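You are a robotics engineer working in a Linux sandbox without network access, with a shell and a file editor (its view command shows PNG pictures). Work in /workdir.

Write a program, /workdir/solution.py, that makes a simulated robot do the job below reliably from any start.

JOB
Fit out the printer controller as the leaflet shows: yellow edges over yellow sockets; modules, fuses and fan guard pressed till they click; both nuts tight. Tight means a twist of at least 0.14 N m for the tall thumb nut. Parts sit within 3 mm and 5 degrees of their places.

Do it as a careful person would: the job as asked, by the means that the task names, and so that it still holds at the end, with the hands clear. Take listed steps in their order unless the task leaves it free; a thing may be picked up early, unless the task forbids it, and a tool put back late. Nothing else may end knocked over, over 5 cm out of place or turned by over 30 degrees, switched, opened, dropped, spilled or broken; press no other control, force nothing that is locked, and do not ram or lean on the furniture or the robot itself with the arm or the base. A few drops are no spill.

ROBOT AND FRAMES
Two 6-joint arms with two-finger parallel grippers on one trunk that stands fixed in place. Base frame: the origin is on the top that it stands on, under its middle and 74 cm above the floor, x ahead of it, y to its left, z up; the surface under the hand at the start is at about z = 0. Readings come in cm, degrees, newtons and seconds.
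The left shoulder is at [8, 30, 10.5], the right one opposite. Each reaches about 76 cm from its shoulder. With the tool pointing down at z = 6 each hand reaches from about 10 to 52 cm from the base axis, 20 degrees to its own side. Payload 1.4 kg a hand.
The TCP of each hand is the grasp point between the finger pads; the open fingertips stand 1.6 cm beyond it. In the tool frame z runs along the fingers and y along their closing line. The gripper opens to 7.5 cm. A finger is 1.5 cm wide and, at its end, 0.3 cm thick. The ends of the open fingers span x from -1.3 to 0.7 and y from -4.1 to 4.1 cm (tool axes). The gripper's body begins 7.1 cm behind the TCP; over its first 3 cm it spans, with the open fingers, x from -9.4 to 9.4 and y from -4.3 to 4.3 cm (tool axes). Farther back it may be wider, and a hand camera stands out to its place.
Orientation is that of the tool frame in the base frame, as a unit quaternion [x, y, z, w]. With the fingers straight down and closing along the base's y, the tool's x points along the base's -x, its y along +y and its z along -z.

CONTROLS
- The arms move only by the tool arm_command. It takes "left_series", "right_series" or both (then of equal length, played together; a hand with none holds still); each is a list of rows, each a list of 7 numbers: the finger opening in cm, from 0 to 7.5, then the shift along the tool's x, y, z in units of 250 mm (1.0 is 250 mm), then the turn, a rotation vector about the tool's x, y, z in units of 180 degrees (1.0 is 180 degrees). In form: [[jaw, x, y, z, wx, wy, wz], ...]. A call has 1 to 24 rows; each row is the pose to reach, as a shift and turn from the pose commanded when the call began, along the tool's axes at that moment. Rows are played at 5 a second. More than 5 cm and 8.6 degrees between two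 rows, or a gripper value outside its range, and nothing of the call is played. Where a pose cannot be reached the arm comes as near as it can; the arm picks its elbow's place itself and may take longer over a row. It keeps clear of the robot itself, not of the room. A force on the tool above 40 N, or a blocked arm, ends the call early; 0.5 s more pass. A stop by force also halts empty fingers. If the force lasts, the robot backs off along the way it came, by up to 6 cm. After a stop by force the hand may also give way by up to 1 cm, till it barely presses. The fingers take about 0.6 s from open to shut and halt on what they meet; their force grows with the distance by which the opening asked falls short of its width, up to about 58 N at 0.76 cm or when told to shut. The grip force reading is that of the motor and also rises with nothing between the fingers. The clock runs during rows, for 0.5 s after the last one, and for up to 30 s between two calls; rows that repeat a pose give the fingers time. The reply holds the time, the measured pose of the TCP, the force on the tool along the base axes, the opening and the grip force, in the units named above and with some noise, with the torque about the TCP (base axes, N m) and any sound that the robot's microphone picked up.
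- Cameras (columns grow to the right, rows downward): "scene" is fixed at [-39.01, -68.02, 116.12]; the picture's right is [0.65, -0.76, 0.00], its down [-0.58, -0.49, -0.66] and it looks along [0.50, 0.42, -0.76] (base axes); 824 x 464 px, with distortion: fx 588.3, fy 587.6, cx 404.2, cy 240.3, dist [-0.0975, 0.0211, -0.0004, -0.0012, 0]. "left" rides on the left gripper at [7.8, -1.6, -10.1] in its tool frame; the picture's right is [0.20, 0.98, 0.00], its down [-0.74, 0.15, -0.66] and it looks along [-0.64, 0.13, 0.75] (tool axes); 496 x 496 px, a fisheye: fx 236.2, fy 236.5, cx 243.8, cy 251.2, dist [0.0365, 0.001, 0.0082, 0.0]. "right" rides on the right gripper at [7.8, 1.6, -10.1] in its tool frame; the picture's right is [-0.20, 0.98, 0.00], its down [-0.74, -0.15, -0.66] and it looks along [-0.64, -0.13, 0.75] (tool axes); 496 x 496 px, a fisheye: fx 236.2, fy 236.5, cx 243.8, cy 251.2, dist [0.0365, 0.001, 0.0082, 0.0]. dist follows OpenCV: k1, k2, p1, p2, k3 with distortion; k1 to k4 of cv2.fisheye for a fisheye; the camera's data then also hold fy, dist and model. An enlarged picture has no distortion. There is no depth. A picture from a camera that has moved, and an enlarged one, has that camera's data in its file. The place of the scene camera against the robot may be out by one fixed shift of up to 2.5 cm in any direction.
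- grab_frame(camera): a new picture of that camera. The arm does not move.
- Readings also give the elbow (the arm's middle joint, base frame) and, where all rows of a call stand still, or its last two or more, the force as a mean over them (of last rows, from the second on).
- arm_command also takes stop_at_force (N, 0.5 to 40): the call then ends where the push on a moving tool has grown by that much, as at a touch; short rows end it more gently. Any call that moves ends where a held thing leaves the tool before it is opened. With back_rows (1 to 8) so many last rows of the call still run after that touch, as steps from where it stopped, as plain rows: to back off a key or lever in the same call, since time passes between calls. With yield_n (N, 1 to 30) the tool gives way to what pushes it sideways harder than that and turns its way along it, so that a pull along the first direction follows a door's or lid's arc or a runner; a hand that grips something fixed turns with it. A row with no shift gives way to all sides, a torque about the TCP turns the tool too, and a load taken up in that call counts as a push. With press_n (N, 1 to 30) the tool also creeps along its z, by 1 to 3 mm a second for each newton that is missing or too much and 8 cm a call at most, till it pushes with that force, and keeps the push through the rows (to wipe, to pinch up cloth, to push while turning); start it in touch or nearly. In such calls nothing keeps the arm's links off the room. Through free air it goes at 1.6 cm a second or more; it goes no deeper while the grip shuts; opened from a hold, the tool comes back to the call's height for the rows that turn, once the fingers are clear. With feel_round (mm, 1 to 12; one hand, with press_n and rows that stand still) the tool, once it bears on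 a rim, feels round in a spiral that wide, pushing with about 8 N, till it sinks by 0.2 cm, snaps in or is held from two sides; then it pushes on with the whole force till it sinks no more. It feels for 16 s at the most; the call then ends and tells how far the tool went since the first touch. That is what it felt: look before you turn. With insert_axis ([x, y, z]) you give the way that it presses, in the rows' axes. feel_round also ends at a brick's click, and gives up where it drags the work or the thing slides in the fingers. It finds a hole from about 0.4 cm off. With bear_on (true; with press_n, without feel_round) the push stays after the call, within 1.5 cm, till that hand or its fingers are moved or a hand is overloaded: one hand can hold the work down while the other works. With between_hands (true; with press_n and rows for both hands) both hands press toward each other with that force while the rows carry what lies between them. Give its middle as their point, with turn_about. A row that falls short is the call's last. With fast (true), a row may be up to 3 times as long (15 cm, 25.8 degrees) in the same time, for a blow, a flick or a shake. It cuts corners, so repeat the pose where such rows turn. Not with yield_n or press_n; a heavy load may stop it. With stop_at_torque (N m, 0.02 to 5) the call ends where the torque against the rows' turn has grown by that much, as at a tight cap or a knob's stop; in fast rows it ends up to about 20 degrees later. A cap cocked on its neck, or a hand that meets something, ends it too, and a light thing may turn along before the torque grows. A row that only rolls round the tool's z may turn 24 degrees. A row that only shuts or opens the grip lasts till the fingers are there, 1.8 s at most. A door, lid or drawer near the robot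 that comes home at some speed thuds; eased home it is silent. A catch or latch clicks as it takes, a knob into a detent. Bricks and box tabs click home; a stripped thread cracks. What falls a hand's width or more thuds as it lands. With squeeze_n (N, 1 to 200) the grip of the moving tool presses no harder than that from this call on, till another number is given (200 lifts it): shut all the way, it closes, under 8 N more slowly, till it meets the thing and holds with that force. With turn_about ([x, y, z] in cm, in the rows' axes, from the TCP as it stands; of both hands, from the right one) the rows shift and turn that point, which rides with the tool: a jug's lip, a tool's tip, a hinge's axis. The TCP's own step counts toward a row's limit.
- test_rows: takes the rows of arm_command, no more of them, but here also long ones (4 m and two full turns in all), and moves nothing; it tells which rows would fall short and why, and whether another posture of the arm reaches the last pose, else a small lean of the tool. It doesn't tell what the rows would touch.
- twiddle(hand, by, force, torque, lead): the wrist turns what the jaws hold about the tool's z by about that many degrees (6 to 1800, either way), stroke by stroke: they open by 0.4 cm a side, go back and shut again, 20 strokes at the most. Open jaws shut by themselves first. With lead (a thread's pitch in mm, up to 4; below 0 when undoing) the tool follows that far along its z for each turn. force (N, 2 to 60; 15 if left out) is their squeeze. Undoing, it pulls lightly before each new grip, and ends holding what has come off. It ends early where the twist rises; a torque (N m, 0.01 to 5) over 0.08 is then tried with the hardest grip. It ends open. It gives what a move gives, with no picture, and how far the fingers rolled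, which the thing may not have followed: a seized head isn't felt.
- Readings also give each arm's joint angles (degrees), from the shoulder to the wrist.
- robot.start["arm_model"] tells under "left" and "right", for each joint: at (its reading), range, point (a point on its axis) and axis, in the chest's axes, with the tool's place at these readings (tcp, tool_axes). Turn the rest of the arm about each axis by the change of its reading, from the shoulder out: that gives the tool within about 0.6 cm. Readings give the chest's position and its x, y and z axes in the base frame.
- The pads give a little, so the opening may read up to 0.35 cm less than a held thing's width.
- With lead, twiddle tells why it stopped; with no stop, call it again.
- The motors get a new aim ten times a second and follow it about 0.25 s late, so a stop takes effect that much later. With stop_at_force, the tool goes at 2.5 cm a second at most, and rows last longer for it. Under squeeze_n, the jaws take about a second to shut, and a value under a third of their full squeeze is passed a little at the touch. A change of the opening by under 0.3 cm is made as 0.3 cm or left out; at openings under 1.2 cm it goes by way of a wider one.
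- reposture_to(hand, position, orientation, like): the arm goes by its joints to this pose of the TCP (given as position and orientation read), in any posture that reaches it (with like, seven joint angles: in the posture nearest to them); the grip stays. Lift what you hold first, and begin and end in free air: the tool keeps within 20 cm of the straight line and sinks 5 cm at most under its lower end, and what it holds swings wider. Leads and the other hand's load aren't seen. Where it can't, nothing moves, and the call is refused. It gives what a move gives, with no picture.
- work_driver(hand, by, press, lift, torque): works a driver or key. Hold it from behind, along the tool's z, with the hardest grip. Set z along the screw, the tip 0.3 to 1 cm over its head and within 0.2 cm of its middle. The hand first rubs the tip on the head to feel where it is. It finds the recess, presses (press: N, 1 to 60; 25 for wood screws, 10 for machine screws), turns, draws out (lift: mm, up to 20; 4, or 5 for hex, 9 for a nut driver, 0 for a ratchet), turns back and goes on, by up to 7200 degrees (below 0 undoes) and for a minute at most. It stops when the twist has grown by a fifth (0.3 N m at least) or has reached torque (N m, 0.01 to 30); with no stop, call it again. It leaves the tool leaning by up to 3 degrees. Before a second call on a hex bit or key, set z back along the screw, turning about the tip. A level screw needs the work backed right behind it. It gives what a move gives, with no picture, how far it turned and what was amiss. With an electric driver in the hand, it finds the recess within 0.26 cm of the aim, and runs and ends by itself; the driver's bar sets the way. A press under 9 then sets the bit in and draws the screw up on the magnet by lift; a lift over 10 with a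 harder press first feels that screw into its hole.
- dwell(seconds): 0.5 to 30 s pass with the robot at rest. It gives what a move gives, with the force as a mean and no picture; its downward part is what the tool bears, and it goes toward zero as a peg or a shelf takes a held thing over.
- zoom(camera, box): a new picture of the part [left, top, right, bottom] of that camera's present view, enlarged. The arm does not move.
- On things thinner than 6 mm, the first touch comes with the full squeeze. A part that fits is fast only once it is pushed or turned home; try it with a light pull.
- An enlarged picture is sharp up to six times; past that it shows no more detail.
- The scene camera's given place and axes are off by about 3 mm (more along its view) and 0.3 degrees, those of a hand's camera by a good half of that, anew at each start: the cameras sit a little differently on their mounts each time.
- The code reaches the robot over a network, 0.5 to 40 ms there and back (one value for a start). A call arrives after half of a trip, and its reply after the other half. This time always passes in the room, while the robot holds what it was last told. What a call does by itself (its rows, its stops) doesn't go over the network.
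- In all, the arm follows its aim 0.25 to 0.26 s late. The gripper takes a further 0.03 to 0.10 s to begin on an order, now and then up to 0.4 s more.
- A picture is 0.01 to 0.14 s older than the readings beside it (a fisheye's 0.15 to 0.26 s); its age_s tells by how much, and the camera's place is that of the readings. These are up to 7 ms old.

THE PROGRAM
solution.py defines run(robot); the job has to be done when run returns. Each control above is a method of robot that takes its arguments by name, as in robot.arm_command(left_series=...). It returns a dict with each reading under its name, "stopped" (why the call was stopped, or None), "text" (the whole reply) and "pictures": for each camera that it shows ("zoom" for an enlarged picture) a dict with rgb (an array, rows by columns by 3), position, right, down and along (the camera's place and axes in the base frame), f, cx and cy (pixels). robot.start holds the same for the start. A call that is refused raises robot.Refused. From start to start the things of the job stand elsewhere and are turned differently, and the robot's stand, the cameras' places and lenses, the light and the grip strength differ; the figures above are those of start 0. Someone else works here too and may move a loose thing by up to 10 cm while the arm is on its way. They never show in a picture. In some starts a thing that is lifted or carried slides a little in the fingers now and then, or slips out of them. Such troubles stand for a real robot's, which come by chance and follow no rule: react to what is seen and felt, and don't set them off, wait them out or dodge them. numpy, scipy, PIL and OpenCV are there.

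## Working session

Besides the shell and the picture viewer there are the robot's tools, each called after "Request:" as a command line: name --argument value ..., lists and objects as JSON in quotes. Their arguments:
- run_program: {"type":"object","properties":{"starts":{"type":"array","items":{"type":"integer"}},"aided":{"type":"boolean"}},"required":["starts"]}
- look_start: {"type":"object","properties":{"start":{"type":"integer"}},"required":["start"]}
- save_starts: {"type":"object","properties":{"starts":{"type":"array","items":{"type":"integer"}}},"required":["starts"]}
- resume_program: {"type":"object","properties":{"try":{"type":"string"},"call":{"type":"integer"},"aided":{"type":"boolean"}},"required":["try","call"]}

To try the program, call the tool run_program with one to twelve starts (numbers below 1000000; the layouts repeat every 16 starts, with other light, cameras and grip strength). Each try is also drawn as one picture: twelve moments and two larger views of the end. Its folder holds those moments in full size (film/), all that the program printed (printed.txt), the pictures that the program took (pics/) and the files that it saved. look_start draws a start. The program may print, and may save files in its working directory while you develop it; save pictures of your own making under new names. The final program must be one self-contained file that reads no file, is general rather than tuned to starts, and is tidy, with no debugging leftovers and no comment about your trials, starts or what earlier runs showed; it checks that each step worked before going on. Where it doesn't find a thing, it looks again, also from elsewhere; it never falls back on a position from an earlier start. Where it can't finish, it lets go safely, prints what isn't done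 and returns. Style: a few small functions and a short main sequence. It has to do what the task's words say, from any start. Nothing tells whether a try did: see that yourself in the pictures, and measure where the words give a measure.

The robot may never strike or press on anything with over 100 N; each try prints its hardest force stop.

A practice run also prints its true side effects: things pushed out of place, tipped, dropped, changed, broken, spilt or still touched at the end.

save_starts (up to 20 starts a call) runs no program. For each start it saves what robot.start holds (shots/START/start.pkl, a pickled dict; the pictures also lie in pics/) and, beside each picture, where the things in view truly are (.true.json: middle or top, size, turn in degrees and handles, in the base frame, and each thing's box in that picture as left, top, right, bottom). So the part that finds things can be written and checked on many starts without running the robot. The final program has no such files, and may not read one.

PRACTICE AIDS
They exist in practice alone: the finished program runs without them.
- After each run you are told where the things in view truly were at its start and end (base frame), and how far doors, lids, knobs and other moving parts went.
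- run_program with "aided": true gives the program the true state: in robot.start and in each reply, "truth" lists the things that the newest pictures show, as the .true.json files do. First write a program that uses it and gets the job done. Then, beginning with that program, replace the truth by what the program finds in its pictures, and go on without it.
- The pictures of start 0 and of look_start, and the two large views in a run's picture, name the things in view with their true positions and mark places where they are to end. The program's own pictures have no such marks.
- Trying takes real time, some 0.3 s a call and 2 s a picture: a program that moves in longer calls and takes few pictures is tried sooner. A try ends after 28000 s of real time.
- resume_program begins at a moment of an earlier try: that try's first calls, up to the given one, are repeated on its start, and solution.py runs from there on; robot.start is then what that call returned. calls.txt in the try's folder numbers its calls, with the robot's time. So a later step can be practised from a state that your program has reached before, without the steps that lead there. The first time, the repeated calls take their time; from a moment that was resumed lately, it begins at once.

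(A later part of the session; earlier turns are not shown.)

```bash
cd /workdir; cat src/h_chart.py src/i_bench.py
```

```text
# ---------------------------------------------------------------- a chart of the bench top

CHART_CELL, CHART_COARSE = 0.25, 4
CHANNELS = ("blue", "red", "green", "yellow", "teal", "dull")


def disc(radius):
    return (length(grid(2 * int(radius / CHART_CELL) + 1, CHART_CELL)) <= radius).astype(np.uint8)


def disc_sum(image, radius):
    """The square cm of something within a radius of each cell."""
    return cv2.filter2D(image.astype(np.float32), -1, disc(radius) * CHART_CELL ** 2)


def opened(mask, radius):
    """A mask without what is too narrow for a disc."""
    return cv2.morphologyEx(mask.astype(np.uint8), cv2.MORPH_OPEN, disc(radius)) > 0


def sight_quality(eye, points):
    """Above 1 where a camera is near and steep enough over points to show small parts."""
    rays = eye - points
    return 90 * rays[..., 2] ** 2 / length(rays) ** 3


class Chart:
    """The bench as seen from above, pieced together from wide pictures."""

    def __init__(self):
        x, y = np.meshgrid(np.arange(1, 65, CHART_CELL), np.arange(-74, 74, CHART_CELL), indexing="ij")
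        self.points = np.dstack([x, y, np.full(x.shape, 0.6)])
        self.rgb, self.quality = np.full(self.points.shape, MAT, np.float32), np.zeros(x.shape)
        self.ignored, self.plate, self.tray = np.zeros((3, *x.shape), bool)

    def within(self, frame, *sizes):
        return (abs(moved(inverse(frame), self.points)[..., :2]) < np.divide(sizes, 2)).all(-1)

    def mark(self, board, leaflet):
        """Notes where the fixed things are."""
        self.plate, self.tray = self.within(board, 17, 25), self.within(board, 11, 16)
        self.ignored = self.within(board, 12.4, 17.4) | self.within(board, 3, 21.2) | self.near(np.zeros(3), 7)
        for side in (1, -1):
            self.ignored |= self.within(pose((6, 30 * side, 0)), 9, 22)
        if leaflet is not None:
            self.ignored |= self.within(leaflet @ pose(14 * X), 29, 43.5)
        self.forget_colours()

    def add(self, view):
        coarse = self.points[::CHART_COARSE, ::CHART_COARSE]
        shown = view.shows(coarse) & (angle_between(coarse - view.eye, view.camera[:3, 2]) < 57)
        shown = np.kron(cv2.erode(shown.astype(np.uint8), np.ones((3, 3))), np.ones((CHART_COARSE,) * 2))
        quality = sight_quality(view.eye, self.points) * shown
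        newer = quality > np.clip(0.8 * self.quality, 0.4, 1.5)
        self.rgb[newer], self.quality[newer] = view.sample(view.pixels(self.points), 1)[newer], quality[newer]
        self.forget_colours()

    def near(self, point, radius):
        return length(self.points[..., :2] - point[:2]) < radius

    def clear(self, point, radius):
        self.rgb[self.near(point, radius)] = MAT
        self.forget_colours()

    def forget_colours(self):
        self.__dict__.pop("colours", None)

    def colours(self):
        """Masks of the cells that show each colour and of those that show anything but bare ground; the ground's level."""
        alike = dict(zip(COLOURS, np.moveaxis(likeness(self.rgb, RANGES), -1, 0)))
        pink = opened(disc_sum(alike["pink"] > 0.3, 1) > 1.5, 2).astype(np.uint8)
        if pink.any():
            cv2.fillConvexPoly(pink, cv2.boxPoints(cv2.minAreaRect(cv2.findNonZero(pink))).round().astype(int), 1)
        pad = disc_sum(pink, 1.1) > 0.01
        alike["red"] = np.maximum(alike["red"], alike["pink"] * ~pad)
        ground = np.max([alike["mat"], alike["wood"], alike["pink"] * pad], 0)
        alike["dull"] = np.max([alike[name] for name in ("dark", "grey", "light")], 0)
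        found = {name: (alike[name] > 0.4) & (alike[name] > ground) & ~self.ignored for name in (*CHANNELS, "board")}
        bright = np.any([found[name] for name in CHANNELS[:-1]], 0)
        found["dull"] = opened(found["dull"] & ~bright & ~self.plate, 0.4)
        found["thing"] = bright | opened((ground < 0.15) & ~self.ignored & ~self.plate, 0.4)
        return found | {"pad": pad, "level": np.maximum(0.4 * self.plate, 0.6 * (disc_sum(pink, 0.4) > 0.01))}

    def peaks(self, image, blur, least):
        """A mask of the peaks of a blurred image."""
        image = cv2.GaussianBlur(image.astype(np.float32), (0, 0), blur / CHART_CELL)
        return (image >= cv2.dilate(image, np.ones((13, 13)))) & (image > least)

    def spots(self, kind):
        """Points where something of a kind may lie, the likeliest first."""
        shown, (telling, size) = self.colours, next(iter(kind.looks.items()))
        crowding = (disc_sum(shown["thing"], 5) - disc_sum(shown["thing"], 3.2)) / 46 * (kind is not LID)
        cells = self.peaks(shown["thing"], 0.8, 0.2) & (crowding < 0.4)
        for name in kind.looks.keys() - {"dull"}:
            cells |= self.peaks(shown[name], 0.45 * np.sqrt(kind.looks[name] + 0.3), 0.06)
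        misfits = {name: (np.sqrt(abs(disc_sum(shown[name], 2.5))) - np.sqrt(kind.looks.get(name, 0))) ** 2 for name in CHANNELS}
        misfits["dull"] = np.where(self.plate, np.minimum(misfits["dull"], 0.6), misfits["dull"] / (1 if telling == "dull" else 3))
        misfit = sum(misfits.values()) + crowding * (8 if telling == "dull" else 2) + (length(self.points - 25 * X) / 55) ** 4
        cells &= (misfit < 6.5) & (abs(self.points[..., 1]) < 72)
        return self.points[cells][np.argsort(misfit[cells])]

    def at(self, image, points):
        cells = np.round((points[..., :2] - self.points[0, 0, :2]) / CHART_CELL).astype(int).clip(0, np.array(image.shape) - 1)
        return image[cells[..., 0], cells[..., 1]]

    def room(self):
        """How far each cell is from all but open ground."""
        taken = self.colours["thing"] | self.colours["pad"] | self.ignored | self.plate | (self.quality == 0)
        return cv2.distanceTransform((~taken).astype(np.uint8), cv2.DIST_L2, 5) * CHART_CELL

    def ground(self, point, radius):
        """The height of the highest thing that a part may rest on about a point."""
        return np.maximum(self.colours["level"], 6.5 * self.tray)[self.near(point, radius)].max(initial=0)

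    def heights(self, but, radius):
        """How high what lies in each cell may be, but for what is within a radius of a point."""
        things = self.colours["thing"] & ~self.near(but, radius)
        large = opened(disc_sum(things, 1) > 1.5, 3.2)
        return np.max([1.7 * things, 3.4 * large, 6.3 * (large & self.colours["teal"])], 0)
# ---------------------------------------------------------------- the bench, and getting about over it

CRUISE, FAR = 7.5, 51.5  # the height that clears all parts; where tall things may begin


class Bench:
    """Both arms and all that is known about the room."""

    def __init__(self, robot):
        self.arms = [Arm(robot, side) for side in ("left", "right")]
        self.arms[0].other, self.arms[1].other = self.arms[::-1]
        self.chart, self.random = Chart(), np.random.default_rng(0)
        self.board, self.leaflet, self.fitted, self.notes = None, None, [], []

    def note(self, point, kind):
        """Remembers what lies at a point: a kind of part, or None."""
        self.forget(point)
        self.notes.append((point, kind))

    def forget(self, point):
        self.notes = [note for note in self.notes if length(note[0][:2] - point[:2]) > 2.2]

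    def nearest(self, point):
        return min(self.arms, key=lambda arm: length(arm.chain.points[0] - point))

    def fixtures(self, floor=0.0, visiting=None):
        """Solids to keep clear of. The far end of the bench is open only about a point that is to be visited."""
        solids = [box(0, 0, 400, 400, -10, floor, "wood"), rod(0, 0, 11, 0, 8, "dark"), box(-7, 0, 20, 9, 0, 90, "dark"),
                  box(90, 0, 40, 400, 0, 90, "grey")]
        lanes = [(0, 400)] if visiting is None or visiting[0] < FAR - 14 else [(visiting[1] + side * 115, 200) for side in (1, -1)]
        solids += [box(FAR + 20, y, 40, wide, 0, 22, "grey") for y, wide in lanes]
        if self.lid_top():
            solids += placed(self.board, [box(0, 0, 6, 21, 0, self.lid_top() - 1.5, "light"), box(0, 0, 6, 6, 0, self.lid_top(), "teal")])
        if self.leaflet is None:
            return solids + [box(FAR + 15, 0, 40, 400, 0, 12, "grey")]
        return solids + placed(self.leaflet, [(*[np.array([(0, y, 0), (19.5, y, 0), (13.5, y, 26.7)])[::-1] for y in (-21.2, 21.2)], "light")])

    def gaps(self, arm, postures, solids, opening=None):
        """For each posture, how far the arm stays from the solids. Its upper arm may be low."""
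        centres, radii = arm.spheres(np.asarray(postures), opening)
        return (Shape(solids, 99).clearance(centres) - radii)[..., 3:].min(-1)

    def folded(self, arm, postures):
        """Whether the hand comes near its own base or upper arm."""
        centres, radii = arm.spheres(np.asarray(postures))
        own = np.concatenate([centres[..., :5, :], np.broadcast_to(arm.limbs[0][1], centres[..., :1, :].shape)], -2)
        return (length(centres[..., 19:, None, :] - own[..., None, :, :]) - radii[19:, None]).min((-1, -2)) < 6

    def route(self, arm, start, goal, visiting=None):
        """Corners of a clear way between two postures, or None."""
        solids = self.fixtures(CRUISE - 1.5, visiting) + arm.other.solids()
        margin = min(1.5, self.gaps(arm, [start, goal], solids).min() - 0.3)

        def clear(corners):
            postures = np.concatenate([np.linspace(a, b, int(abs(a - b).max() / 4) + 2) for a, b in itertools.pairwise(corners)])
            return (self.gaps(arm, postures, solids).min() > margin and arm.chain.slack(postures).min() > 0
                    and not self.folded(arm, postures[1:-1]).any())

        ways = [[start, goal]]
        for wander in np.linspace(0.1, 1.5, 120):
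            lift = wander * (self.random.normal(size=6) * (12, 10, 10, 18, 18, 8) - (0, 25, 0, 15, 0, 0))
            shares = np.sort(self.random.uniform(-0.2, 1.2, self.random.integers(1, 3))).clip(0, 1)
            ways.append([start, *(start + share * (goal - start) + lift for share in shares), goal])
        return next(filter(clear, ways), None)

    def raised(self, arm, tools, opening=None):
        """Poses lifted till the fingers and their load clear all parts; far ones are also drawn in, to stay in reach."""
        centres, radii = arm.spheres(arm.motors, opening)
        lowest = moved(tools, moved(inverse(arm.tool), centres[radii == 0]))[..., 2].min(-1)
        lift, outward = np.maximum(self.cruise(tools[..., :3, 3]) - lowest, 0), (tools[..., :3, 3] - arm.chain.points[0]) * (1, 1, 0)
        return pose(lift[..., None] * (Z - unit(outward) * np.clip(length(outward) / 12 - 2.8, 0, 0.8)[..., None])) @ tools

    def cruise(self, points):
        near_lid = self.lid_top() > 0 and length(points[..., :2] - self.board[:2, 3]) < 16
        return np.where(near_lid, self.lid_top() + 1.5, CRUISE)

    def lid_top(self):
        return LID_REST + 6.4 if any(kind is LID for kind, _ in self.fitted) else 0

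    def travel(self, arm, tool):
        """Goes to a pose: straight up from among the parts, over them by a clear way, and straight down."""
        start, end = self.raised(arm, arm.tool), self.raised(arm, tool)
        first, last = arm.line(arm.tool, start) or [arm.motors], arm.line(end, tool)
        way = last and self.route(arm, first[-1], arm.solve(end), max(start[:3, 3], end[:3, 3], key=lambda point: point[0]))
        if not way:
            raise NoWay("no clear way")
        arm.play(arm.steps([arm.motors, *first, *way, *last]))

    def park(self, arm):
        """Draws an arm back to its own side, out of the other's way."""
        x, y, _ = arm.chain.points[0]
        tool = pose((x + 21, 1.33 * y, 22)) @ turn(Z, 25 * np.sign(y)) @ turn(Y, 140)
        if apart(arm.tool, tool)[0] > 3:
            self.travel(arm, tool)

    def make_room(self, arm, tool):
        """Parks the other arm if it is near the way to a pose."""
        postures = np.linspace(arm.motors, arm.solve(self.raised(arm, tool)), 8)
        if not self.gaps(arm, postures, arm.other.solids()).min() > 7:
            self.park(arm.other)

    def viewpoints(self, arm, points, distances, slant=0.45, count=4000):
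        """Reachable poses of the tool that each have one of the points in clear view."""
        points = np.reshape(points, (-1, 3))[self.random.integers(len(np.reshape(points, (-1, 3))), size=count)]
        backs = unit(self.random.normal(size=(count, 3)) * (slant, slant, 0) + Z)
        eyes = points + backs * self.random.uniform(*distances, (count, 1))
        tools = frame_along(-backs, self.random.normal(size=(count, 3)), eyes) @ turn(X, -26) @ inverse(arm.mount)
        tools = tools[arm.slack(tools) > 5]
        postures = arm.solve(tools)
        solids = self.fixtures(CRUISE) + arm.other.solids()
        return tools[:600][(self.gaps(arm, postures[:600], solids) > 1.5) & ~self.folded(arm, postures[:600])]

    def effort(self, arm, tools):
        """About how many seconds it takes to get to poses."""
        return length((arm.solve(tools) - arm.motors) * (1.2, 1, 1, 1, 1, 1)) / 40

    def go_to_best(self, arm, tools, costs):
        for tool in tools[np.argsort(costs)[:4]]:
            with contextlib.suppress(NoWay):
                return self.travel(arm, tool)
        raise NoWay("nowhere to look from")
```

```bash
cd /workdir; cat src/k_finding.py src/l_grasps.py
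```

```text
# ---------------------------------------------------------------- finding a part

SURE, LIKELY, SEEN = 0.42, 0.3, 0.25  # shares of a part's edges that show: beyond doubt, enough to name it, enough to follow it


def middle(kind, frame):
    return moved(frame, kind.shape.centre)


def look_at(bench, arm, point, distances=(20, 33)):
    """Brings a camera near a point, somewhat aslant, and takes what it shows into the chart."""
    if abs(point[1] - arm.other.tool[1, 3]) < 45:
        bench.park(arm.other)
    tools = bench.viewpoints(arm, point, distances)
    rays = (tools @ arm.mount)[:, :3, 3] - point
    bench.go_to_best(arm, tools, bench.effort(arm, tools) + length(rays) / 3 + abs(angle_between(rays, Z) - 25) / 8)
    bench.chart.add(bench_view(bench, arm))


def grounded(bench, kind, eye, frame):
    """A pose slid along the line of sight till the part rests on what is under it."""
    centre, lowest = middle(kind, frame), moved(frame, kind.shape.corners)[:, 2].min()
    rise = np.clip(lowest, -0.1, bench.chart.ground(centre, kind.shape.radius) + 0.1) - lowest
    return pose((centre - eye) * rise / (centre - eye)[2]) @ frame


def is_loose(bench, kind, eye, frame):
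    """Whether a part could be lying like this, and isn't one of those that have been fitted."""
    fitted = [moved(bench.board, place) for _, place in bench.fitted]
    return (apart(frame, grounded(bench, kind, eye, frame))[0] < 0.07 * length(frame[:3, 3] - eye)
            and all(length(frame[:3, 3] - place) > 0.8 for place in fitted))


def identify(bench, arm, kind, point):
    """The kind of the part at a point, which is thought to be of the kind given, and its pose; or None, None."""
    view, best = arm.close_view(point, 1.2 * kind.shape.radius + 2), (0, None, None)
    rivals = [other for other in KINDS if other is not kind and {kind, other} <= next((group for group in ALIKE if kind in group), set())]
    for other in [kind, *rivals]:
        centre = point + (other.lying_height - 0.6) * Z
        seen = search(view, other.shape, centre, other.symmetries, 0.8 + 0.15 * other.shape.radius, True)
        worth, odds = merit(view, other.shape, seen), np.concatenate(colour_odds(view, other.shape, seen.frame))
        if worth > (LIKELY if other.shape.radius < 2.5 else SURE) and odds.mean() > 0.2 and is_loose(bench, other, view.eye, seen.frame):
            likes = grounded(bench, other, view.eye, seen.frame) @ other.likenesses
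            best = max(best, (worth * odds.mean() * other.shape.radius, other, likes[likes[:, 2, 2].argmax()]), key=lambda entry: entry[0])
    return best[1:]


def inspect(bench, arm, kind, point):
    """Looks for a part about a point; gives its pose, or None. What else is found there is noted."""
    look_at(bench, arm, point, (30, 40) if kind is LID else (20, 33))
    nearby = [spot for spot in bench.chart.spots(kind) if length(spot[:2] - point[:2]) < 2 + 0.3 * kind.shape.radius]
    point = min(nearby, key=lambda spot: length(spot - point), default=point)
    found, frame = identify(bench, arm, kind, point)
    bench.note(point if found is None else middle(found, frame) - (found.lying_height - 0.6) * Z, found)
    return frame if found is kind else None


def leads(bench, kind):
    """Points to look at: where the kind was seen, then likely spots that haven't been looked at."""
    spots = [spot for spot in bench.chart.spots(kind) if all(length(spot[:2] - point[:2]) > 2.2 for point, _ in bench.notes)]
    return [point for point, found in bench.notes[::-1] if found is kind] + spots


def find(bench, kind):
    """A loose part's pose, and the arm that saw it."""
    for _ in range(3):
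        for _ in range(9):
            points = leads(bench, kind)
            if not points:
                break
            arm = bench.nearest(points[0])
            bench.note(points[0], None)
            with contextlib.suppress(NoWay):
                frame = inspect(bench, arm, kind, points[0])
                if frame is not None:
                    return arm, frame
        chart_anew(bench)
    raise DeadEnd("a part isn't to be found")


def tilted(kind, frame, axis, step, count):
    """A pose, and the same turned about its middle by up to so many steps either way."""
    return turn(axis, step * np.array(sorted(range(-count, count + 1), key=abs)), middle(kind, frame)) @ frame


def follow(view, kind, guesses, spread, lying=False):
    """A part's pose near the first of some guesses."""
    shape, guess = kind.shape, guesses[0]

    def oddness(frame):
        return lying * shape.tilt(frame) + min(apart(like(kind, frame, guess), guess)[1], 50)

    seen = track(view, shape, guesses, spread, tries=3)
    if lying and shape.tilt(seen.frame) > 8:
        seen = ranked(view, shape, [seen, track(view, shape, [shape.laid_level(seen.frame)], 0.8)], oddness)[0]
    if seen.share < SURE:
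        seen = ranked(view, shape, [seen, search(view, shape, middle(kind, guess), kind.symmetries, spread, lying)], oddness)[0]
    if kind.ways_round == 1:
        turned = fit(view, shape, seen.frame @ turn(Z, 180, shape.centre * (0, 1, 0)), 0.1)
        seen = turned if turned.share > seen.share + 0.06 else seen
    if seen.share < SEEN or colour_match(view, shape, seen.frame) < 0.005:
        raise Setback("a part is out of sight")
    return like(kind, seen.frame, guess)


def like(kind, frame, guess):
    """Of the poses in which a part looks the same as in one, the nearest to a guess."""
    likes = frame @ kind.likenesses
    return likes[apart(likes, guess)[1].argmin()]
# ---------------------------------------------------------------- ways to hold a part
# A grasp is the tool's pose in the part's frame.

PITCHES, SPARE, EDGE = (0, 12, -12, 24, -24, 36, -36), 0.7, 0.58  # degrees; cm beside a part; half a fingertip's width
REACH_SLACK = 4  # degrees
PASSING, SHIFTING = 4, 30  # the costs of a pass from hand to hand, and of laying a part down to pick it anew


@dataclass
class Grasps:
    frames: np.ndarray
    widths: np.ndarray
    costs: np.ndarray

    def __getitem__(self, among):
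        return Grasps(self.frames[among], self.widths[among], self.costs[among])

    def __add__(self, other):
        return Grasps(*(np.concatenate(pair) for pair in zip(vars(self).values(), vars(other).values())))

    def plus(self, costs):
        """Those that further costs leave possible, the cheapest first."""
        costs = self.costs + costs
        return Grasps(self.frames, self.widths, costs)[np.argsort(costs)[: np.isfinite(costs).sum()]]


def gathered(entries):
    return Grasps(*map(np.array, zip(*entries)))


@functools.cache
def top_grasps(kind):
    height, *widths = kind.top
    return gathered((pose((*kind.shape.centre[:2], height + rise + EDGE * abs(np.sin(np.radians(pitch))))) @ turn(Z, yaw) @ DOWN
                     @ turn(Y, pitch) @ pose(-TIP * Z), widths[1 - round(yaw / 90) % 2], (pitch / 17) ** 2 + 8 * rise)
                    for yaw in range(0, 360, 30 if kind is NUT else 90) for pitch in PITCHES for rise in kind.rises)


@functools.cache
def side_grasps(kind):
    """The fingers reach in from a side of the part, or from under it; or they only take it by its ends, to shift it."""
    edge, *widths = kind.side
    entries = []
    for quarter, pitch, flip in itertools.product(range(4), PITCHES, (0, 180)):
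        level = turn(Z, 90 * quarter) @ frame_along(-Y, Z)
        depth, width = widths[1 - quarter % 2], widths[quarter % 2]
        tool = turn(Z, flip) @ pose((0, 0, min(depth / 2, 0.6) - TIP))
        entries.append((pose((*kind.shape.centre[:2], edge - EDGE)) @ level @ turn(Y, pitch) @ tool, width, (pitch / 25) ** 2))
        if not flip:
            entries.append((pose((*kind.shape.centre[:2], edge)) @ turn(Z, 90 * quarter) @ turn(Y, pitch) @ pose(-TIP * Z), depth, 2 + (pitch / 17) ** 2))
        if depth < 1 or kind.shape.radius < 1.8:
            entries.append((pose(kind.shape.centre) @ level @ turn(Z, 90) @ turn(Y, pitch) @ tool, kind.shape.sizes[2], 3 + (pitch / 25) ** 2))
    return gathered(entries)


def barred(possible):
    return np.where(possible, 0, np.inf)


def strain(bench, arm, tools, opening=None):
    """The cost of poses that take the joints near their limits, there or on the way down to them."""
    slack = np.min([arm.slack(poses) for poses in (tools, tools @ pose(-3 * Z), bench.raised(arm, tools @ pose(-3 * Z), opening))], 0)
    return barred(slack > REACH_SLACK) + 8 / np.maximum(slack, 1)


def fitting_costs(bench, arm, kind, place, grasps):
    """For each grasp: the cost of fitting the part with it, and the pose that the part then gets."""
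    goals = bench.board @ pose(place) @ kind.symmetries
    tools = goals[:, None] @ grasps.frames
    lean = angle_between(grasps.frames[:, :3, 2], -Z)
    costs = strain(bench, arm, tools, 3) + barred((lean < kind.most_lean) & (arm.slack(pose((kind.entry + 2) * Z) @ tools) > REACH_SLACK))
    if kind is NUT:  # the farther the wrist can roll from there, the better
        free = np.cumprod([np.roll(arm.slack(tools) > REACH_SLACK, k, 0) for k in range(13)], 0).sum(0)
        costs += barred(free > 3) + (13 - free) / 1.5 + abs(arm.chain.roll(arm.solve(tools)) + 90) / 30
    costs, shape = np.where(np.isnan(costs), np.inf, costs), board_shape(bench)
    best = costs.argmin(0)
    costs = costs.min(0)
    for k in np.flatnonzero(np.isfinite(costs)):
        spheres = np.concatenate([arm.hand_spheres(grasps.widths[k] + spare) for spare in (-0.1, 0.5)])
        room = shape.clearance(moved(inverse(bench.board) @ tools[best[k], k], spheres[:, :3])) - spheres[:, 3]
        costs[k] += barred(room.min() > -0.05 and room[spheres[:, 3] > 0].min() > 1)
    return costs, goals[best]


def fitting_grasps(bench, arm, kind, place):
    grasps = top_grasps(kind)
    return grasps.plus(fitting_costs(bench, arm, kind, place, grasps)[0])


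def hidden_share(obstacles, eye, kind, frame):
    """How much of a part is hidden from an eye."""
    points = moved(frame, kind.shape.points[:: len(kind.shape.points) // 40])
    return np.mean(obstacles.cast(eye, points - eye)[0] < 1)


def passing_costs(giver, kind, grasp, width, takes):
    """The cost of taking the part with each of some grasps while the giver has it in a grasp of its own."""
    hand = Shape(placed(grasp, giver.hand_solids(width) + fingers(round(width + 1, 1)).solids), 99)
    costs = []
    for frame, wide in zip(takes.frames, takes.widths):
        spheres = np.concatenate([giver.other.hand_spheres(wide + spare) for spare in (0, 2 * SPARE)])
        room = (hand.clearance(moved(frame, spheres[:, :3])) - spheres[:, 3]).min()
        hidden = hidden_share(hand, moved(frame, giver.other.mount[:3, 3] - 2 * Z), kind, np.eye(4))
        costs.append(barred(room > 0.05) + 0.3 / (0.1 + max(room, 0)) + 6 * hidden ** 2)
    return np.array(costs)


def useful_grasps(bench, arm, kind, place):
    """All grasps, each with the cost of what has to follow it: fitting, passing on, or laying down elsewhere."""
    grasps = top_grasps(kind) + side_grasps(kind) if kind.side else top_grasps(kind)
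    takes = fitting_grasps(bench, arm.other, kind, place)[:10]
    costs = np.minimum(fitting_costs(bench, arm, kind, place, grasps)[0], SHIFTING)
    for k in np.flatnonzero(angle_between(grasps.frames[:, :3, 2], -Z) > 60):
        passing = takes.costs + passing_costs(arm, kind, grasps.frames[k], grasps.widths[k], takes)
        costs[k] = min(costs[k], PASSING + passing.min(initial=np.inf))
    return grasps.plus(costs)


def picking_poses(kind, frame, grasps, opening):
    """Poses of the tool for a part that lies in some pose: the fingers are level and stay above the ground.
    Also how far that leaves them from where the grasps would have them (cm, degrees)."""
    tools = frame[..., None, :, :] @ grasps.frames
    tips, closing = moved(tools, TIP * Z), tools[..., :3, 1]
    across = unit(closing * (1, 1, 0) + 1e-9 * X)
    along = unit(tools[..., :3, 2] - (tools[..., :3, 2] * across).sum(-1, keepdims=True) * across)
    level = frame_along(along, np.cross(across, along), tips - TIP * along)
    heights = moved(frame, kind.shape.corners)[..., 2]
    ground = heights.min(-1) + np.clip(0.5 * np.ptp(heights, axis=-1) - 0.4, -0.1, 0.3)
    sunk = np.maximum(ground[..., None] - moved(level, fingers(opening).corners)[..., 2].min(-1), 0)
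    return pose(sunk[..., None] * Z) @ level, sunk, angle_between(closing, across)


def picking_costs(bench, arm, kind, frame, grasps):
    """The cost of each grasp for a part that lies in some pose (or in each of several), by the arm's reach alone."""
    tools, sunk, skew = picking_poses(kind, frame, grasps, 3.0)
    steep = angle_between(tools[..., :3, 2], -Z)
    return (strain(bench, arm, tools, 3) + barred((steep < 42) & (skew < (46 if kind is NUT else 36)) & (sunk < 0.9))
            + (skew / 20) ** 2 * (kind is not NUT) + 4 * sunk ** 2 + (steep / 25) ** 2), tools


def picking_pose(bench, kind, frame, grasp):
    """The tool's pose for one grasp, raised if the fingers would meet higher ground beside the part; also by how much."""
    tool = picking_poses(kind, frame, grasp, 3.0)[0][0]
    points = moved(tool, np.concatenate([finger_points(round(grasp.widths[0] + spare, 1))[:, :3] for spare in (0, 2 * SPARE)]))
    levels = bench.chart.at(bench.chart.colours["level"], points)
    rise = (levels + 0.15 - points[:, 2])[levels > moved(frame, kind.shape.corners)[:, 2].min() + 0.25].max(initial=0)
    return pose(rise * Z) @ tool, rise


def picking_grasps(bench, arm, kind, frame, grasps):
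    """The grasps that can pick a part where it lies, clear of all about it, the best first."""
    grasps = grasps.plus(picking_costs(bench, arm, kind, frame, grasps)[0])[:40]
    centre, top, costs = middle(kind, frame), moved(frame, kind.shape.corners)[:, 2].max(), []
    heights, fixed = bench.chart.heights(centre, kind.shape.radius + 0.8), bench.fixtures(-3, centre)
    for k, width in enumerate(grasps.widths):
        (tool, rise), opening = picking_pose(bench, kind, frame, grasps[[k]]), min(width + 2 * SPARE, WIDEST)
        centres, radii = (values[7:] for values in arm.spheres(arm.solve(tool), opening))
        lows = centres[:, 2] - radii
        room = board_shape(bench).clearance(moved(inverse(bench.board), centres[radii == 0] + 0.15 * Z)).min()
        clash = np.maximum(bench.chart.at(heights, centres) - lows, 0).max()
        costs.append(barred(bench.gaps(arm, arm.solve(tool), fixed, opening) > 0.7 and lows[radii > 0].min() > 0.8
                            and not bench.folded(arm, arm.solve(tool)))
                     + 4 * clash + 40 * max(-room, 0) + 5 * rise + 150 * max(lows.min() + 0.35 - top, 0))
    return grasps.plus(np.array(costs))
```

```bash
cd /workdir; cat src/m_handling.py src/o_main.py
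```

```text
# ---------------------------------------------------------------- picking up, passing on and laying down

def squared(kind, held):
    """How a part sits between the fingers once they have turned it square and pushed it to their middle."""
    closing = held[1, :3]
    face = np.eye(3)[abs(closing).argmax()] * np.sign(closing)
    face = held[:3, :3] @ (unit(closing * (1, 1, 0)) if kind is NUT and not face[2] else face)
    centre = middle(kind, held)
    return pose(-centre[1] * Y) @ turn_onto(face, Y, centre) @ held


def let_go(arm, spare=SPARE):
    arm.load = None
    arm.grip(arm.gap + 0.3 + 2 * spare)


def look_in_hand(bench, arm):
    """Finds out how the load sits between the fingers, if need be before another background. What is edge-on between
    them can't be judged from there, and what can't be seen is taken to be as it was."""
    kind = arm.load
    for _ in range(3 * (arm.gap > 0.6)):
        view = arm.close_view(middle(kind, arm.part), 1.2 * kind.shape.radius + 0.6)
        try:
            arm.held = inverse(arm.tool) @ follow(view, kind, tilted(kind, arm.part, arm.tool[:3, 1], 14, 2), 0.7)
            return
        except Setback:
            tools = bench.viewpoints(arm, arm.tool[:3, 3] * (1, 1, 0), (24, 36))
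            bench.go_to_best(arm, tools, abs(bench.effort(arm, tools) - 1.5))


def close_in(arm, kind, frame, aim, locate):
    """Brings the open fingers about a part, looking at it on the way. Aim gives the tool's pose for the part's, and
    locate gives the part's pose from a picture and a guess."""
    for back in (1.8, 1.8, 1.8, 0):
        view = arm.close_view(middle(kind, frame), 1.2 * kind.shape.radius + 1.5)
        before, frame = frame, locate(view, frame)
        if apart(before, frame)[1] > 35:
            raise Setback("a part lies otherwise than it seemed")
        tool = aim(frame)
        if length((moved(inverse(tool), moved(arm.tool, TIP * Z)))[:2]) < 0.25 and apart(arm.tool, tool)[0] < 2.4 or not back:
            break
        arm.slide(tool @ pose(-back * Z))
    arm.settle(tool, 0.12, 2)
    return frame


def take_hold(arm, kind, frame, width, aim, locate):
    """Closes in on a part and shuts the fingers on it. Where that fails the hand is open and drawn back."""
    opening = arm.opening
    try:
        frame = close_in(arm, kind, frame, aim, locate)
        arm.grip(0)
        if not max(width - 0.7, EMPTY) < arm.gap < width + 0.9:
            raise Setback("the fingers didn't meet a part")
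    except Setback:
        arm.grip(opening)
        arm.back_off(4)
        raise
    arm.load, arm.held = kind, squared(kind, inverse(arm.tool) @ frame)


def pick_up(bench, kind, options):
    """Finds a part and lifts it with the arm and grasp that serve best. That grasp then counts as a little worse."""
    arm, frame = find(bench, kind)
    choices = [(each, picking_grasps(bench, each, kind, frame, options[each])) for each in bench.arms]
    arm, grasps = min(choices, key=lambda choice: choice[1].costs.min(initial=np.inf) - 0.5 * (choice[0] is arm))
    if not len(grasps.costs):
        raise Setback("a part lies out of reach")
    grasp = grasps[:1]
    options[arm] = options[arm].plus(3.0 * (apart(options[arm].frames, grasp.frames[0])[1] < 15))

    def aim(seen):
        return picking_pose(bench, kind, seen, grasp)[0]

    def locate(view, guess):
        return grounded(bench, kind, view.eye, follow(view, kind, tilted(kind, guess, Z, 12, 1), 1.5, True))

    bench.make_room(arm, aim(frame))
    arm.opening = min(grasp.widths[0] + 2 * SPARE, WIDEST)
    bench.travel(arm, aim(frame) @ pose(-3 * Z))
    take_hold(arm, kind, frame, grasp.widths[0], aim, locate)
    bench.chart.clear(middle(kind, arm.part), kind.shape.radius + 1.2)
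    bench.forget(middle(kind, arm.part))
    arm.slide(pose(3 * Z) @ arm.tool)
    return arm


def meeting_places(bench, giver, takes, count=8000):
    """Poses of a held part in mid-air, with the number of a grasp for the other hand, the handiest first."""
    taker = giver.other
    frames = pose(bench.random.uniform((16, -24, 9), (44, 24, 20), (count, 3)), Rotation.random(count, rng=bench.random).as_matrix())
    frames = frames[giver.slack(frames @ inverse(giver.held)) > 8]
    gives, tools = frames @ inverse(giver.held), frames[:, None] @ takes.frames
    slack = np.minimum(taker.slack(tools), taker.slack(tools @ pose(-5 * Z)))
    slack = np.minimum(slack, np.minimum(giver.slack(gives), giver.slack(gives @ pose(-5 * Z)))[:, None])
    over_board = np.maximum(16 - length(frames[:, :2, 3] - bench.board[:2, 3]), 0)
    costs = takes.costs + barred(slack > 7) + 30 / np.maximum(slack, 1) + (frames[:, 2, 3] / 5 + over_board / 5 + bench.effort(giver, gives) / 2)[:, None]
    for number, k in zip(*np.unravel_index(np.argsort(costs, axis=None)[: min(np.isfinite(costs).sum(), 150)], costs.shape)):
        giving, taking = giver.solve(gives[number]), taker.solve(tools[number, k] @ pose(np.outer((0, -5), Z)))
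        fixed = bench.fixtures(CRUISE - 1)
        if (bench.gaps(giver, giving, fixed + taker.link_solids(taking[0])) > 1 and not bench.folded(giver, giving)
                and bench.gaps(taker, taking, fixed + giver.link_solids(giving), 3).min() > 1 and not bench.folded(taker, taking).any()):
            yield frames[number], k


def hand_over(bench, giver, place):
    """Passes the load to the other hand, in a grasp to fit it with; False where there is none."""
    kind, taker = giver.load, giver.other
    takes = fitting_grasps(bench, taker, kind, place)
    takes = takes.plus(passing_costs(giver, kind, inverse(giver.held), giver.gap + 0.15, takes) + bench.random.uniform(0, 0.5, len(takes.costs)))[:8]
    frame, k = next(meeting_places(bench, giver, takes), (None, None))
    if frame is None:
        return False

    def locate(view, guess):
        """The giver knows better how the part is turned, and about as well how far away it is."""
        seen = follow(view, kind, tilted(kind, guess, giver.tool[:3, 1], 12, 1), 1.2)
        ray, shift = unit(middle(kind, seen) - view.eye), middle(kind, seen) - middle(kind, giver.part)
        attitude = between(giver.part, seen, 0.3 if apart(giver.part, seen)[1] < 35 else 1)
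        return pose(middle(kind, seen) - middle(kind, attitude) - ray * (shift @ ray - np.clip(0.5 * shift @ ray, -0.2, 0.2))) @ attitude

    bench.make_room(giver, frame @ inverse(giver.held))
    bench.travel(giver, frame @ inverse(giver.held))
    look_in_hand(bench, giver)
    taker.opening = takes.widths[k] + 2 * SPARE
    bench.travel(taker, giver.part @ takes.frames[k] @ pose(-4.5 * Z))
    take_hold(taker, kind, giver.part, takes.widths[k], lambda seen: seen @ takes.frames[k], locate)
    let_go(giver, 0.4)
    giver.back_off(5)
    return True


def laying_places(bench, arm, options, count=900):
    """Poses on open ground in which an arm can lay its load, and what they cost; the handiest to pick it from first."""
    kind, room = arm.load, bench.chart.room()
    points = bench.random.uniform((14, -52, 0), (47, 52, 0), (20 * count, 3))
    points = points[np.argsort(-np.minimum(bench.chart.at(room, points), kind.shape.radius + 3), kind="stable")[:count]]
    level = inverse(frame_along(np.array([X, Y, Z, -X, -Y, -Z]), (0.6, 0.5, 0.4)))
    attitude = level[(level @ inverse(arm.held))[:, 2, 2].argmin()]
    frames = pose(points) @ turn(Z, bench.random.uniform(0, 360, count)) @ attitude @ pose(-kind.shape.centre)
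    frames = pose(-moved(frames, kind.shape.corners)[..., 2].min(-1)[:, None] * Z) @ frames
    frames = frames[np.isfinite(strain(bench, arm, frames @ inverse(arm.held)))]
    tools, centres, further = frames @ inverse(arm.held), middle(kind, frames), []
    for each in bench.arms:
        grasps = options[each][angle_between((attitude @ options[each].frames)[:, :3, 2], -Z) < 42][:24]
        further.append((grasps.costs + picking_costs(bench, each, kind, frames, grasps)[0]).min(-1, initial=2 * SHIFTING))
    costs = (strain(bench, arm, tools) + bench.effort(arm, tools) / 3 + length(centres - 25 * X) / 10
             + 3 * np.maximum(kind.shape.radius + 3 - bench.chart.at(room, centres), 0)
             + barred((bench.gaps(arm, arm.solve(tools), bench.fixtures(-1.5)) > 0.5) & ~bench.folded(arm, arm.solve(tools))))
    order = np.argsort(costs + np.min(further, 0))[: np.isfinite(costs).sum()]
    return frames[order], costs[order]


def lay_down(bench, arm, options):
    """Lays the load where it can be picked better. The fingers open by degrees, so that it doesn't roll."""
    kind, (frames, costs) = arm.load, laying_places(bench, arm, options)
    if not len(frames):
        raise Setback("there is nowhere to lay a part")
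    picking = [min(picking_grasps(bench, each, kind, frame, options[each]).costs.min(initial=2 * SHIFTING) for each in bench.arms) for frame in frames[:12]]
    tool = frames[np.argmin(costs[:12] + picking)] @ inverse(arm.held)
    bench.make_room(arm, tool)
    bench.travel(arm, pose(1.8 * Z) @ tool)
    arm.press(-Z, 1.5, 14)
    bench.note(np.r_[middle(kind, arm.part)[:2], 0.6], kind)
    let_go(arm, 0.05)
    let_go(arm, 0.4)
    arm.back_off(3)


def fetch(bench, kind, place, options):
    """Ends with an arm that holds a part so that it can fit it; gives that arm and the pose for the part."""
    for _ in range(7):
        arm = next((arm for arm in bench.arms if arm.load), None) or pick_up(bench, kind, options)
        look_in_hand(bench, arm)
        costs, goals = fitting_costs(bench, arm, kind, place, gathered([(inverse(arm.held), arm.gap + 0.15, 0)]))
        if np.isfinite(costs[0]):
            return arm, goals[0]
        if not hand_over(bench, arm, place):
            lay_down(bench, arm, options)
    raise Setback("a part can't be taken the right way")
# ---------------------------------------------------------------- the job

def take_stock(bench):
    """A part that has slipped out is to be looked for under the hand that had it, and no empty hand stays shut."""
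    for arm in bench.arms:
        if arm.load:
            try:
                arm.grip(0)
            except Setback:
                bench.note(np.r_[middle(arm.load, arm.part)[:2], 0.6], arm.load)
                arm.load = None
        if not arm.load and not arm.opening:
            let_go(arm)


def persist(bench, action, tries):
    """Does something, and takes it up again after each setback."""
    for _ in range(tries - 1):
        try:
            return action()
        except Setback:
            take_stock(bench)
    return action()


def do_step(bench, kind, place):
    options = {arm: useful_grasps(bench, arm, kind, place) for arm in bench.arms}
    persist(bench, lambda: Fitting(bench, *fetch(bench, kind, place, options)).carry_out(), 10)
    bench.fitted.append((kind, place))


def clear_hands(bench):
    """Lays down what is still held, and takes both hands away from the work."""
    take_stock(bench)
    for arm in bench.arms:
        with contextlib.suppress(Setback):
            if arm.load:
                persist(bench, lambda: arm.load and lay_down(bench, arm, {each: top_grasps(arm.load) for each in bench.arms}), 3)
            persist(bench, lambda: bench.park(arm), 3)


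def run(robot):
    bench = Bench(robot)
    try:
        first_look(bench, robot.start["pictures"])
        persist(bench, lambda: get_bearings(bench), 3)
        for kind, place in STEPS:
            do_step(bench, kind, place)
    except (Setback, DeadEnd) as trouble:
        print(f"Stopped, as {trouble}. Not fitted:", ", ".join(kind.name for kind, _ in STEPS[len(bench.fitted):]))
    clear_hands(bench)
```

```bash
cd /workdir; cat src/n_fitting.py; cat dev/far2.py dev/far.py
```

```text
# ---------------------------------------------------------------- fitting a part

TIGHT, STROKE = 0.21, 190  # the twist that a nut is given (N m); the degrees of a full stroke at it


class Fitting:
    """One arm fits its load to a goal on the board, and the other watches from the side. Poses that are sighted are
    in the fitting arm's own reckoning."""

    def __init__(self, bench, arm, goal):
        self.bench, self.arm, self.kind, self.watching = bench, arm, arm.load, False
        self.place, self.goal, self.part = inverse(bench.board) @ goal, goal, arm.part

    @property
    def miss(self):
        """How far the part is beside its goal and above it, and by how many degrees it is turned from it."""
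        shift, axis = (inverse(self.goal) @ self.part)[:3, 3], self.part[:3, 2]
        return length(shift[:2]), shift[2], angle_between(axis, self.goal[:3, 2]) if self.kind is NUT else apart(self.part, self.goal)[1]

    def post_watcher(self):
        bench, arm, watcher = self.bench, self.arm, self.arm.other
        entering = self.goal @ pose(self.kind.entry * Z)
        centre, tool = middle(self.kind, entering), entering @ inverse(arm.held) if arm.load else arm.tool
        tools = bench.viewpoints(watcher, centre, np.add((19, 36), self.kind.shape.radius), 1.0, 8000)
        tools = tools[bench.gaps(watcher, watcher.solve(tools), arm.solids()) > 4.5]
        rays = (tools @ watcher.mount)[:, :3, 3] - centre
        costs = bench.effort(watcher, tools) / 2 + length(rays) / 4 + abs(angle_between(rays, (tool @ arm.mount)[:3, 3] - centre) - 85) / 7
        faces = 1 / self.kind.shape.sizes
        costs -= 8 * abs(unit(rays) @ entering[:3, :3]) @ unit(faces)
        best = np.argsort(costs)[:80]
        obstacles = Shape(placed(tool, arm.hand_solids(arm.gap)) + arm.link_solids(arm.motors) + placed(bench.board, board_shape(bench).solids), 99)
        hidden = np.array([hidden_share(obstacles, centre + ray, self.kind, entering) for ray in rays[best]])
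        with contextlib.suppress(NoWay):
            bench.go_to_best(watcher, tools[best], costs[best] + 20 * hidden)
            self.watching = True

    def board_view(self, arm, part):
        """A close picture of the goal, and where it shows the board; from then on the board counts as being in the way."""
        kind, shape, radius = self.kind, board_shape(self.bench), self.kind.shape.radius + 1.8
        view = arm.close_view((middle(kind, part) + self.goal[:3, 3] + kind.entry * Z) / 2, radius)
        view.blockers.append((kind.shape, part))
        seen = track(view, shape, [self.bench.board], 0.7, self.place[:3, 3] + 0.6 * Z, radius, (0.5, 0.4))
        seen = weightiest([seen, fit(view, shape, seen.frame, 0.6, (0.5, 0.4))])
        view.blockers[-1] = (shape, seen.frame @ pose(-0.03 * Z))
        return view, seen

    def sight(self):
        """Finds the part and its goal in close pictures from both hands, and gives those."""
        arm, kind = self.arm, self.kind
        part = arm.part if arm.load else self.part
        view, board = self.board_view(arm, part)
        if board.share < SEEN:
            raise Setback("a part's place can't be made out")
        views = [view]
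        if self.watching:
            side, board_too = self.board_view(arm.other, part)
            if board_too.share > SEEN:
                side.camera, side.blockers[-1] = board.frame @ inverse(board_too.frame) @ side.camera, view.blockers[-1]
                views.append(side)
        seen = fit(view, kind.shape, part, 0.12, (0.2, 3), views[1:])
        if seen.share < SURE or views[1:]:
            seen = weightiest([seen, *triangulated(kind, tilted(kind, part, arm.tool[:3, 1], 12, 2), views)])
        if seen.share < SEEN:
            raise Setback("a part is out of sight")
        part = like(kind, seen.frame, part)
        self.goal, self.part, arm.held = board.frame @ self.place, part, inverse(arm.tool) @ part
        return views

    def check_way_round(self, views):
        if self.kind.ways_round == 1:
            turned = self.part @ turn(Z, 180, self.kind.shape.centre * (0, 1, 0))
            if sum(colour_match(view, self.kind.shape, turned) - colour_match(view, self.kind.shape, self.part) for view in views) > 0.007:
                self.arm.held = inverse(self.arm.tool) @ turned
                raise Setback("its yellow edge is on the wrong side")

    def over(self, height):
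        """The tool's pose that has the part over its goal. On its way down a nut keeps off the lid's wall."""
        outward = unit((self.goal - self.bench.board)[:3, 3] * (1, 1, 0)) * (self.kind is NUT and self.miss[1] > self.kind.entry + 0.8)
        return pose(0.5 * outward) @ self.goal @ pose(height * Z) @ inverse(self.arm.held)

    def line_up(self):
        """Brings the part to just over its place."""
        for count in range(10):
            self.check_way_round(self.sight())
            beside, above, turned = self.miss
            if turned > 25:
                raise Setback("the part has turned in the fingers")
            if beside < 0.08 + 0.015 * count and above < self.kind.entry + 0.55 and turned < 1.5 + 0.3 * count:
                return
            self.arm.settle(self.over(self.kind.entry + 0.3), 0.07, 3, self.arm.held[:3, 3])
        raise Setback("it can't be brought over its place")

    def press_home(self):
        """Lets the part down into its place and, if it has gone in there, presses it home. Gives whether it is home."""
        arm, clicks, down = self.arm, self.kind.clicks, -self.goal[:3, 2]
        arm.clicked = False
        arm.press(down, 4, 6 if self.kind.entry < 1 else 12)
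        self.sight()
        if self.miss[0] > 0.24:
            return False
        if self.miss[1] > self.kind.seating:
            arm.press(down, 15 if clicks else 8, feel_round=2)
        for force in (16, 28):
            if clicks and not arm.clicked:
                arm.press(down, force)
        arm.press(down, 1, 8)
        self.sight()
        return self.miss[0] < 0.24 and (arm.clicked if clicks else self.miss[1] < self.kind.seating)

    def arc(self, tool):
        """Postures that take the hand from a pose clockwise round the nut, as far as the wrist can roll."""
        postures = self.arm.solve(turn(-Z, np.arange(0, STROKE, 5), self.goal[:3, 3]) @ tool)
        return postures[np.minimum.accumulate(self.arm.chain.slack(postures)) > 2]

    def stroke(self, postures):
        """Turns the nut between the fingers, with a light push. Gives whether its twist stops it almost at once."""
        arm, start = self.arm, self.arm.tool
        try:
            arm.play(arm.steps([arm.motors, *postures[1:]]), press_n=3, stop_at_torque=TIGHT)
        except Stopped as stop:
            if "torque" in str(stop):
                return apart(start, arm.tool)[1] < 35
            raise
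        arm.press(-Z, 1, 4)
        return False

    def tighten(self):
        """Turns a nut that is on its thread stroke by stroke. Gives whether two strokes running have found it tight."""
        arm, roll, stops = self.arm, self.arm.chain.roll, 0
        tools = self.goal @ pose(0.25 * Z) @ turns(72) @ top_grasps(NUT).frames[0]
        ring = self.arc(tools[np.nanargmin(abs(roll(arm.solve(tools)) + 100))])
        for _ in range(760 // len(ring)):
            arm.grip(NUT.top[1] + 1.3)
            if moved(arm.tool, TIP * Z)[2] > self.goal[2, 3] + NUT.shape.sizes[2]:
                self.bench.travel(arm, arm.tool_at(ring[0]))
            arm.play(arm.steps([arm.motors, *ring[roll(ring) < roll(arm.motors)][::-1], ring[0]]))
            arm.grip(0)
            if abs(arm.gap - NUT.top[1]) > 0.4:
                return False
            stops = stops + 1 if self.stroke(ring) else 0
            if stops == 2:
                return True
        return False

    def screw_down(self):
        """Starts the nut that is held on its thread, and turns it till it is tight and down."""
        bench, arm = self.bench, self.arm
        bench.park(arm.other)
        arm.load = None
        with contextlib.suppress(Setback):
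            self.stroke(self.arc(arm.tool))
        for _ in range(4):
            tight, self.part = False, self.goal
            with contextlib.suppress(Setback):
                bench.park(arm.other)
                tight = self.tighten()
            self.release()
            if tight and self.miss[1] < 0.17:
                return
        raise DeadEnd("a nut doesn't come tight")

    def release(self):
        """Lets go, and makes sure that the part stays."""
        bench, arm, kind = self.bench, self.arm, self.kind
        let_go(arm, 0.25)
        arm.back_off(3)
        bench.note(middle(kind, self.part) - (kind.lying_height - 0.6) * Z, kind)
        if kind is NUT:
            self.post_watcher()
        self.sight()
        if self.miss[0] > 0.25 or self.miss[1] > (kind.seating if kind is NUT else 0.25) or self.miss[2] > 5:
            raise Setback("it hasn't stayed in its place")
        bench.forget(middle(kind, self.part))

    def carry_out(self):
        bench, arm, kind = self.bench, self.arm, self.kind
        bench.make_room(arm, self.goal @ inverse(arm.held))
        bench.travel(arm, self.over(kind.entry + 1.8))
        self.post_watcher()
        for _ in range(4):
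            self.line_up()
            if self.press_home():
                return self.screw_down() if kind is NUT else self.release()
            arm.slide(pose((kind.entry + 1.0 - self.miss[1]) * Z) @ arm.tool)
        raise Setback("it doesn't go in")


def triangulated(kind, guesses, views):
    """Sightings in all views together. Each starts from what one view shows, at the distance that the other shows."""
    frames = [track(view, kind.shape, guesses, 0.8, leeway=(0.3, 5)).frame for view in views]
    for frame, view, other_frame, other in zip(frames, views, frames[::-1], views[::-1]):
        ray, crossing = unit(middle(kind, frame) - view.eye), unit(middle(kind, other_frame) - other.eye)
        across = ray - crossing * (ray @ crossing)
        further = (middle(kind, other_frame) - middle(kind, frame)) @ across / (across @ across + 1e-3)
        yield fit(views[0], kind.shape, pose(further * ray) @ frame, 0.1, (0.3, 3), views[1:])
from far import *
ims=[]
for run,bn,call,step in CASES:
    b=bench_of(run,bn); b.chart.forget_colours(); kind,place=STEPS[step]; F=logged(run,call); c=middle(kind,F)
    print(run,kind.name,c,'lane',b.chart.lane(c[1]))
    for arm in b.arms:
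        t=time.time(); g=picking_grasps(b,arm,kind,F,useful_grasps(b,arm,kind,place)+shifting_grasps(b,kind,F)); print(' ',arm.side,len(g.costs),'%.1fs'%(time.time()-t))
        for k in range(min(4,len(g.costs))):
            T,rise=picking_pose(b,kind,F,g[[k]]); q=arm.solve(T)
            print('    cost %.1f w %.2f steep %.0f tip z %.2f slack %.0f gap %.1f own %.1f'%(g.costs[k],g.widths[k],angle_between(T[:3,2],-Z),moved(T,TIP*Z)[2],arm.slack(T),b.gaps(arm,q,b.fixtures(-9,c),4),b.own_room(arm,q)),q.round(),'closing',(T[:3,1]@F[:3,:3]).round(2))
for r in sorted(glob.glob('/workdir/runs/025_*')):
    b=bench_of(r,os.path.basename(glob.glob(r+'/bench0_*')[0])); b.chart.forget_colours(); im=chart_image(b.chart); t=b.chart.colours['tall'][::-1,::-1]
    im[t&~cv2.erode(t.astype(np.uint8),np.ones((3,3))).astype(bool)]=(255,0,255); ims.append(label(im[:90],r[-2:]+' '+str(b.board[:2,3].round())))
show(ims,cols=2)
from lib import *
import re
def logged(run,call):
    for l in open(run_dir(run)+'/log.txt'):
        if re.match(r'\s*%d .*= identify'%call,l):
            n=[float(x) for x in re.findall(r'-?\d*\.\d+',l.split('= identify')[1])]
            p,a,b=np.array(n[:3]),np.array(n[3:6]),np.array(n[6:9])
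            z,x=(a,b) if l.index('z(')<l.index('x(') else (b,a)
            return frame_along(z,x,p)
CASES=[('025_start18','bench3_305.pkl',309,3),('025_start22','bench5_431.pkl',439,5),('025_start26','bench8_684.pkl',688,8),('025_start31','bench11_930.pkl',934,11)]
if __name__=='__main__':
  for run,bn,call,step in CASES:
    b=bench_of(run,bn); kind,place=STEPS[step]; F=logged(run,call); c=middle(kind,F)
    print(run,kind.name,c,'leaflet',b.leaflet[:2,3],swing(Z,X,b.leaflet[:3,0]),'in leaflet',moved(inverse(b.leaflet),c),'\n',F[:3,:3].T.round(2).tolist())
    for arm in b.arms:
        g=useful_grasps(b,arm,kind,place); tools,sunk,skew=picking_poses(kind,F,g,3.0); steep=angle_between(tools[...,:3,2],-Z)
        sl=np.array([arm.slack(p) for p in (tools,tools@pose(-3*Z),b.raised(arm,tools@pose(-3*Z),3))]).T
        ok=(skew<46)&(sunk<.9)&(steep<70)&(sl[:,0]>0)
        print(' ',arm.side,len(g.costs),ok.sum())
        for k in np.flatnonzero(ok)[:14]:
            q=arm.solve(tools[k]); fx=b.fixtures(-3,c)
            print('    cost %.1f steep %.0f skew %.0f sunk %.2f'%(g.costs[k],steep[k],skew[k],sunk[k]),sl[k].round(),q.round(),'gaps',[round(float(b.gaps(arm,q,[s],3)),1) for s in fx[1:]],b.folded(arm,q))
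```

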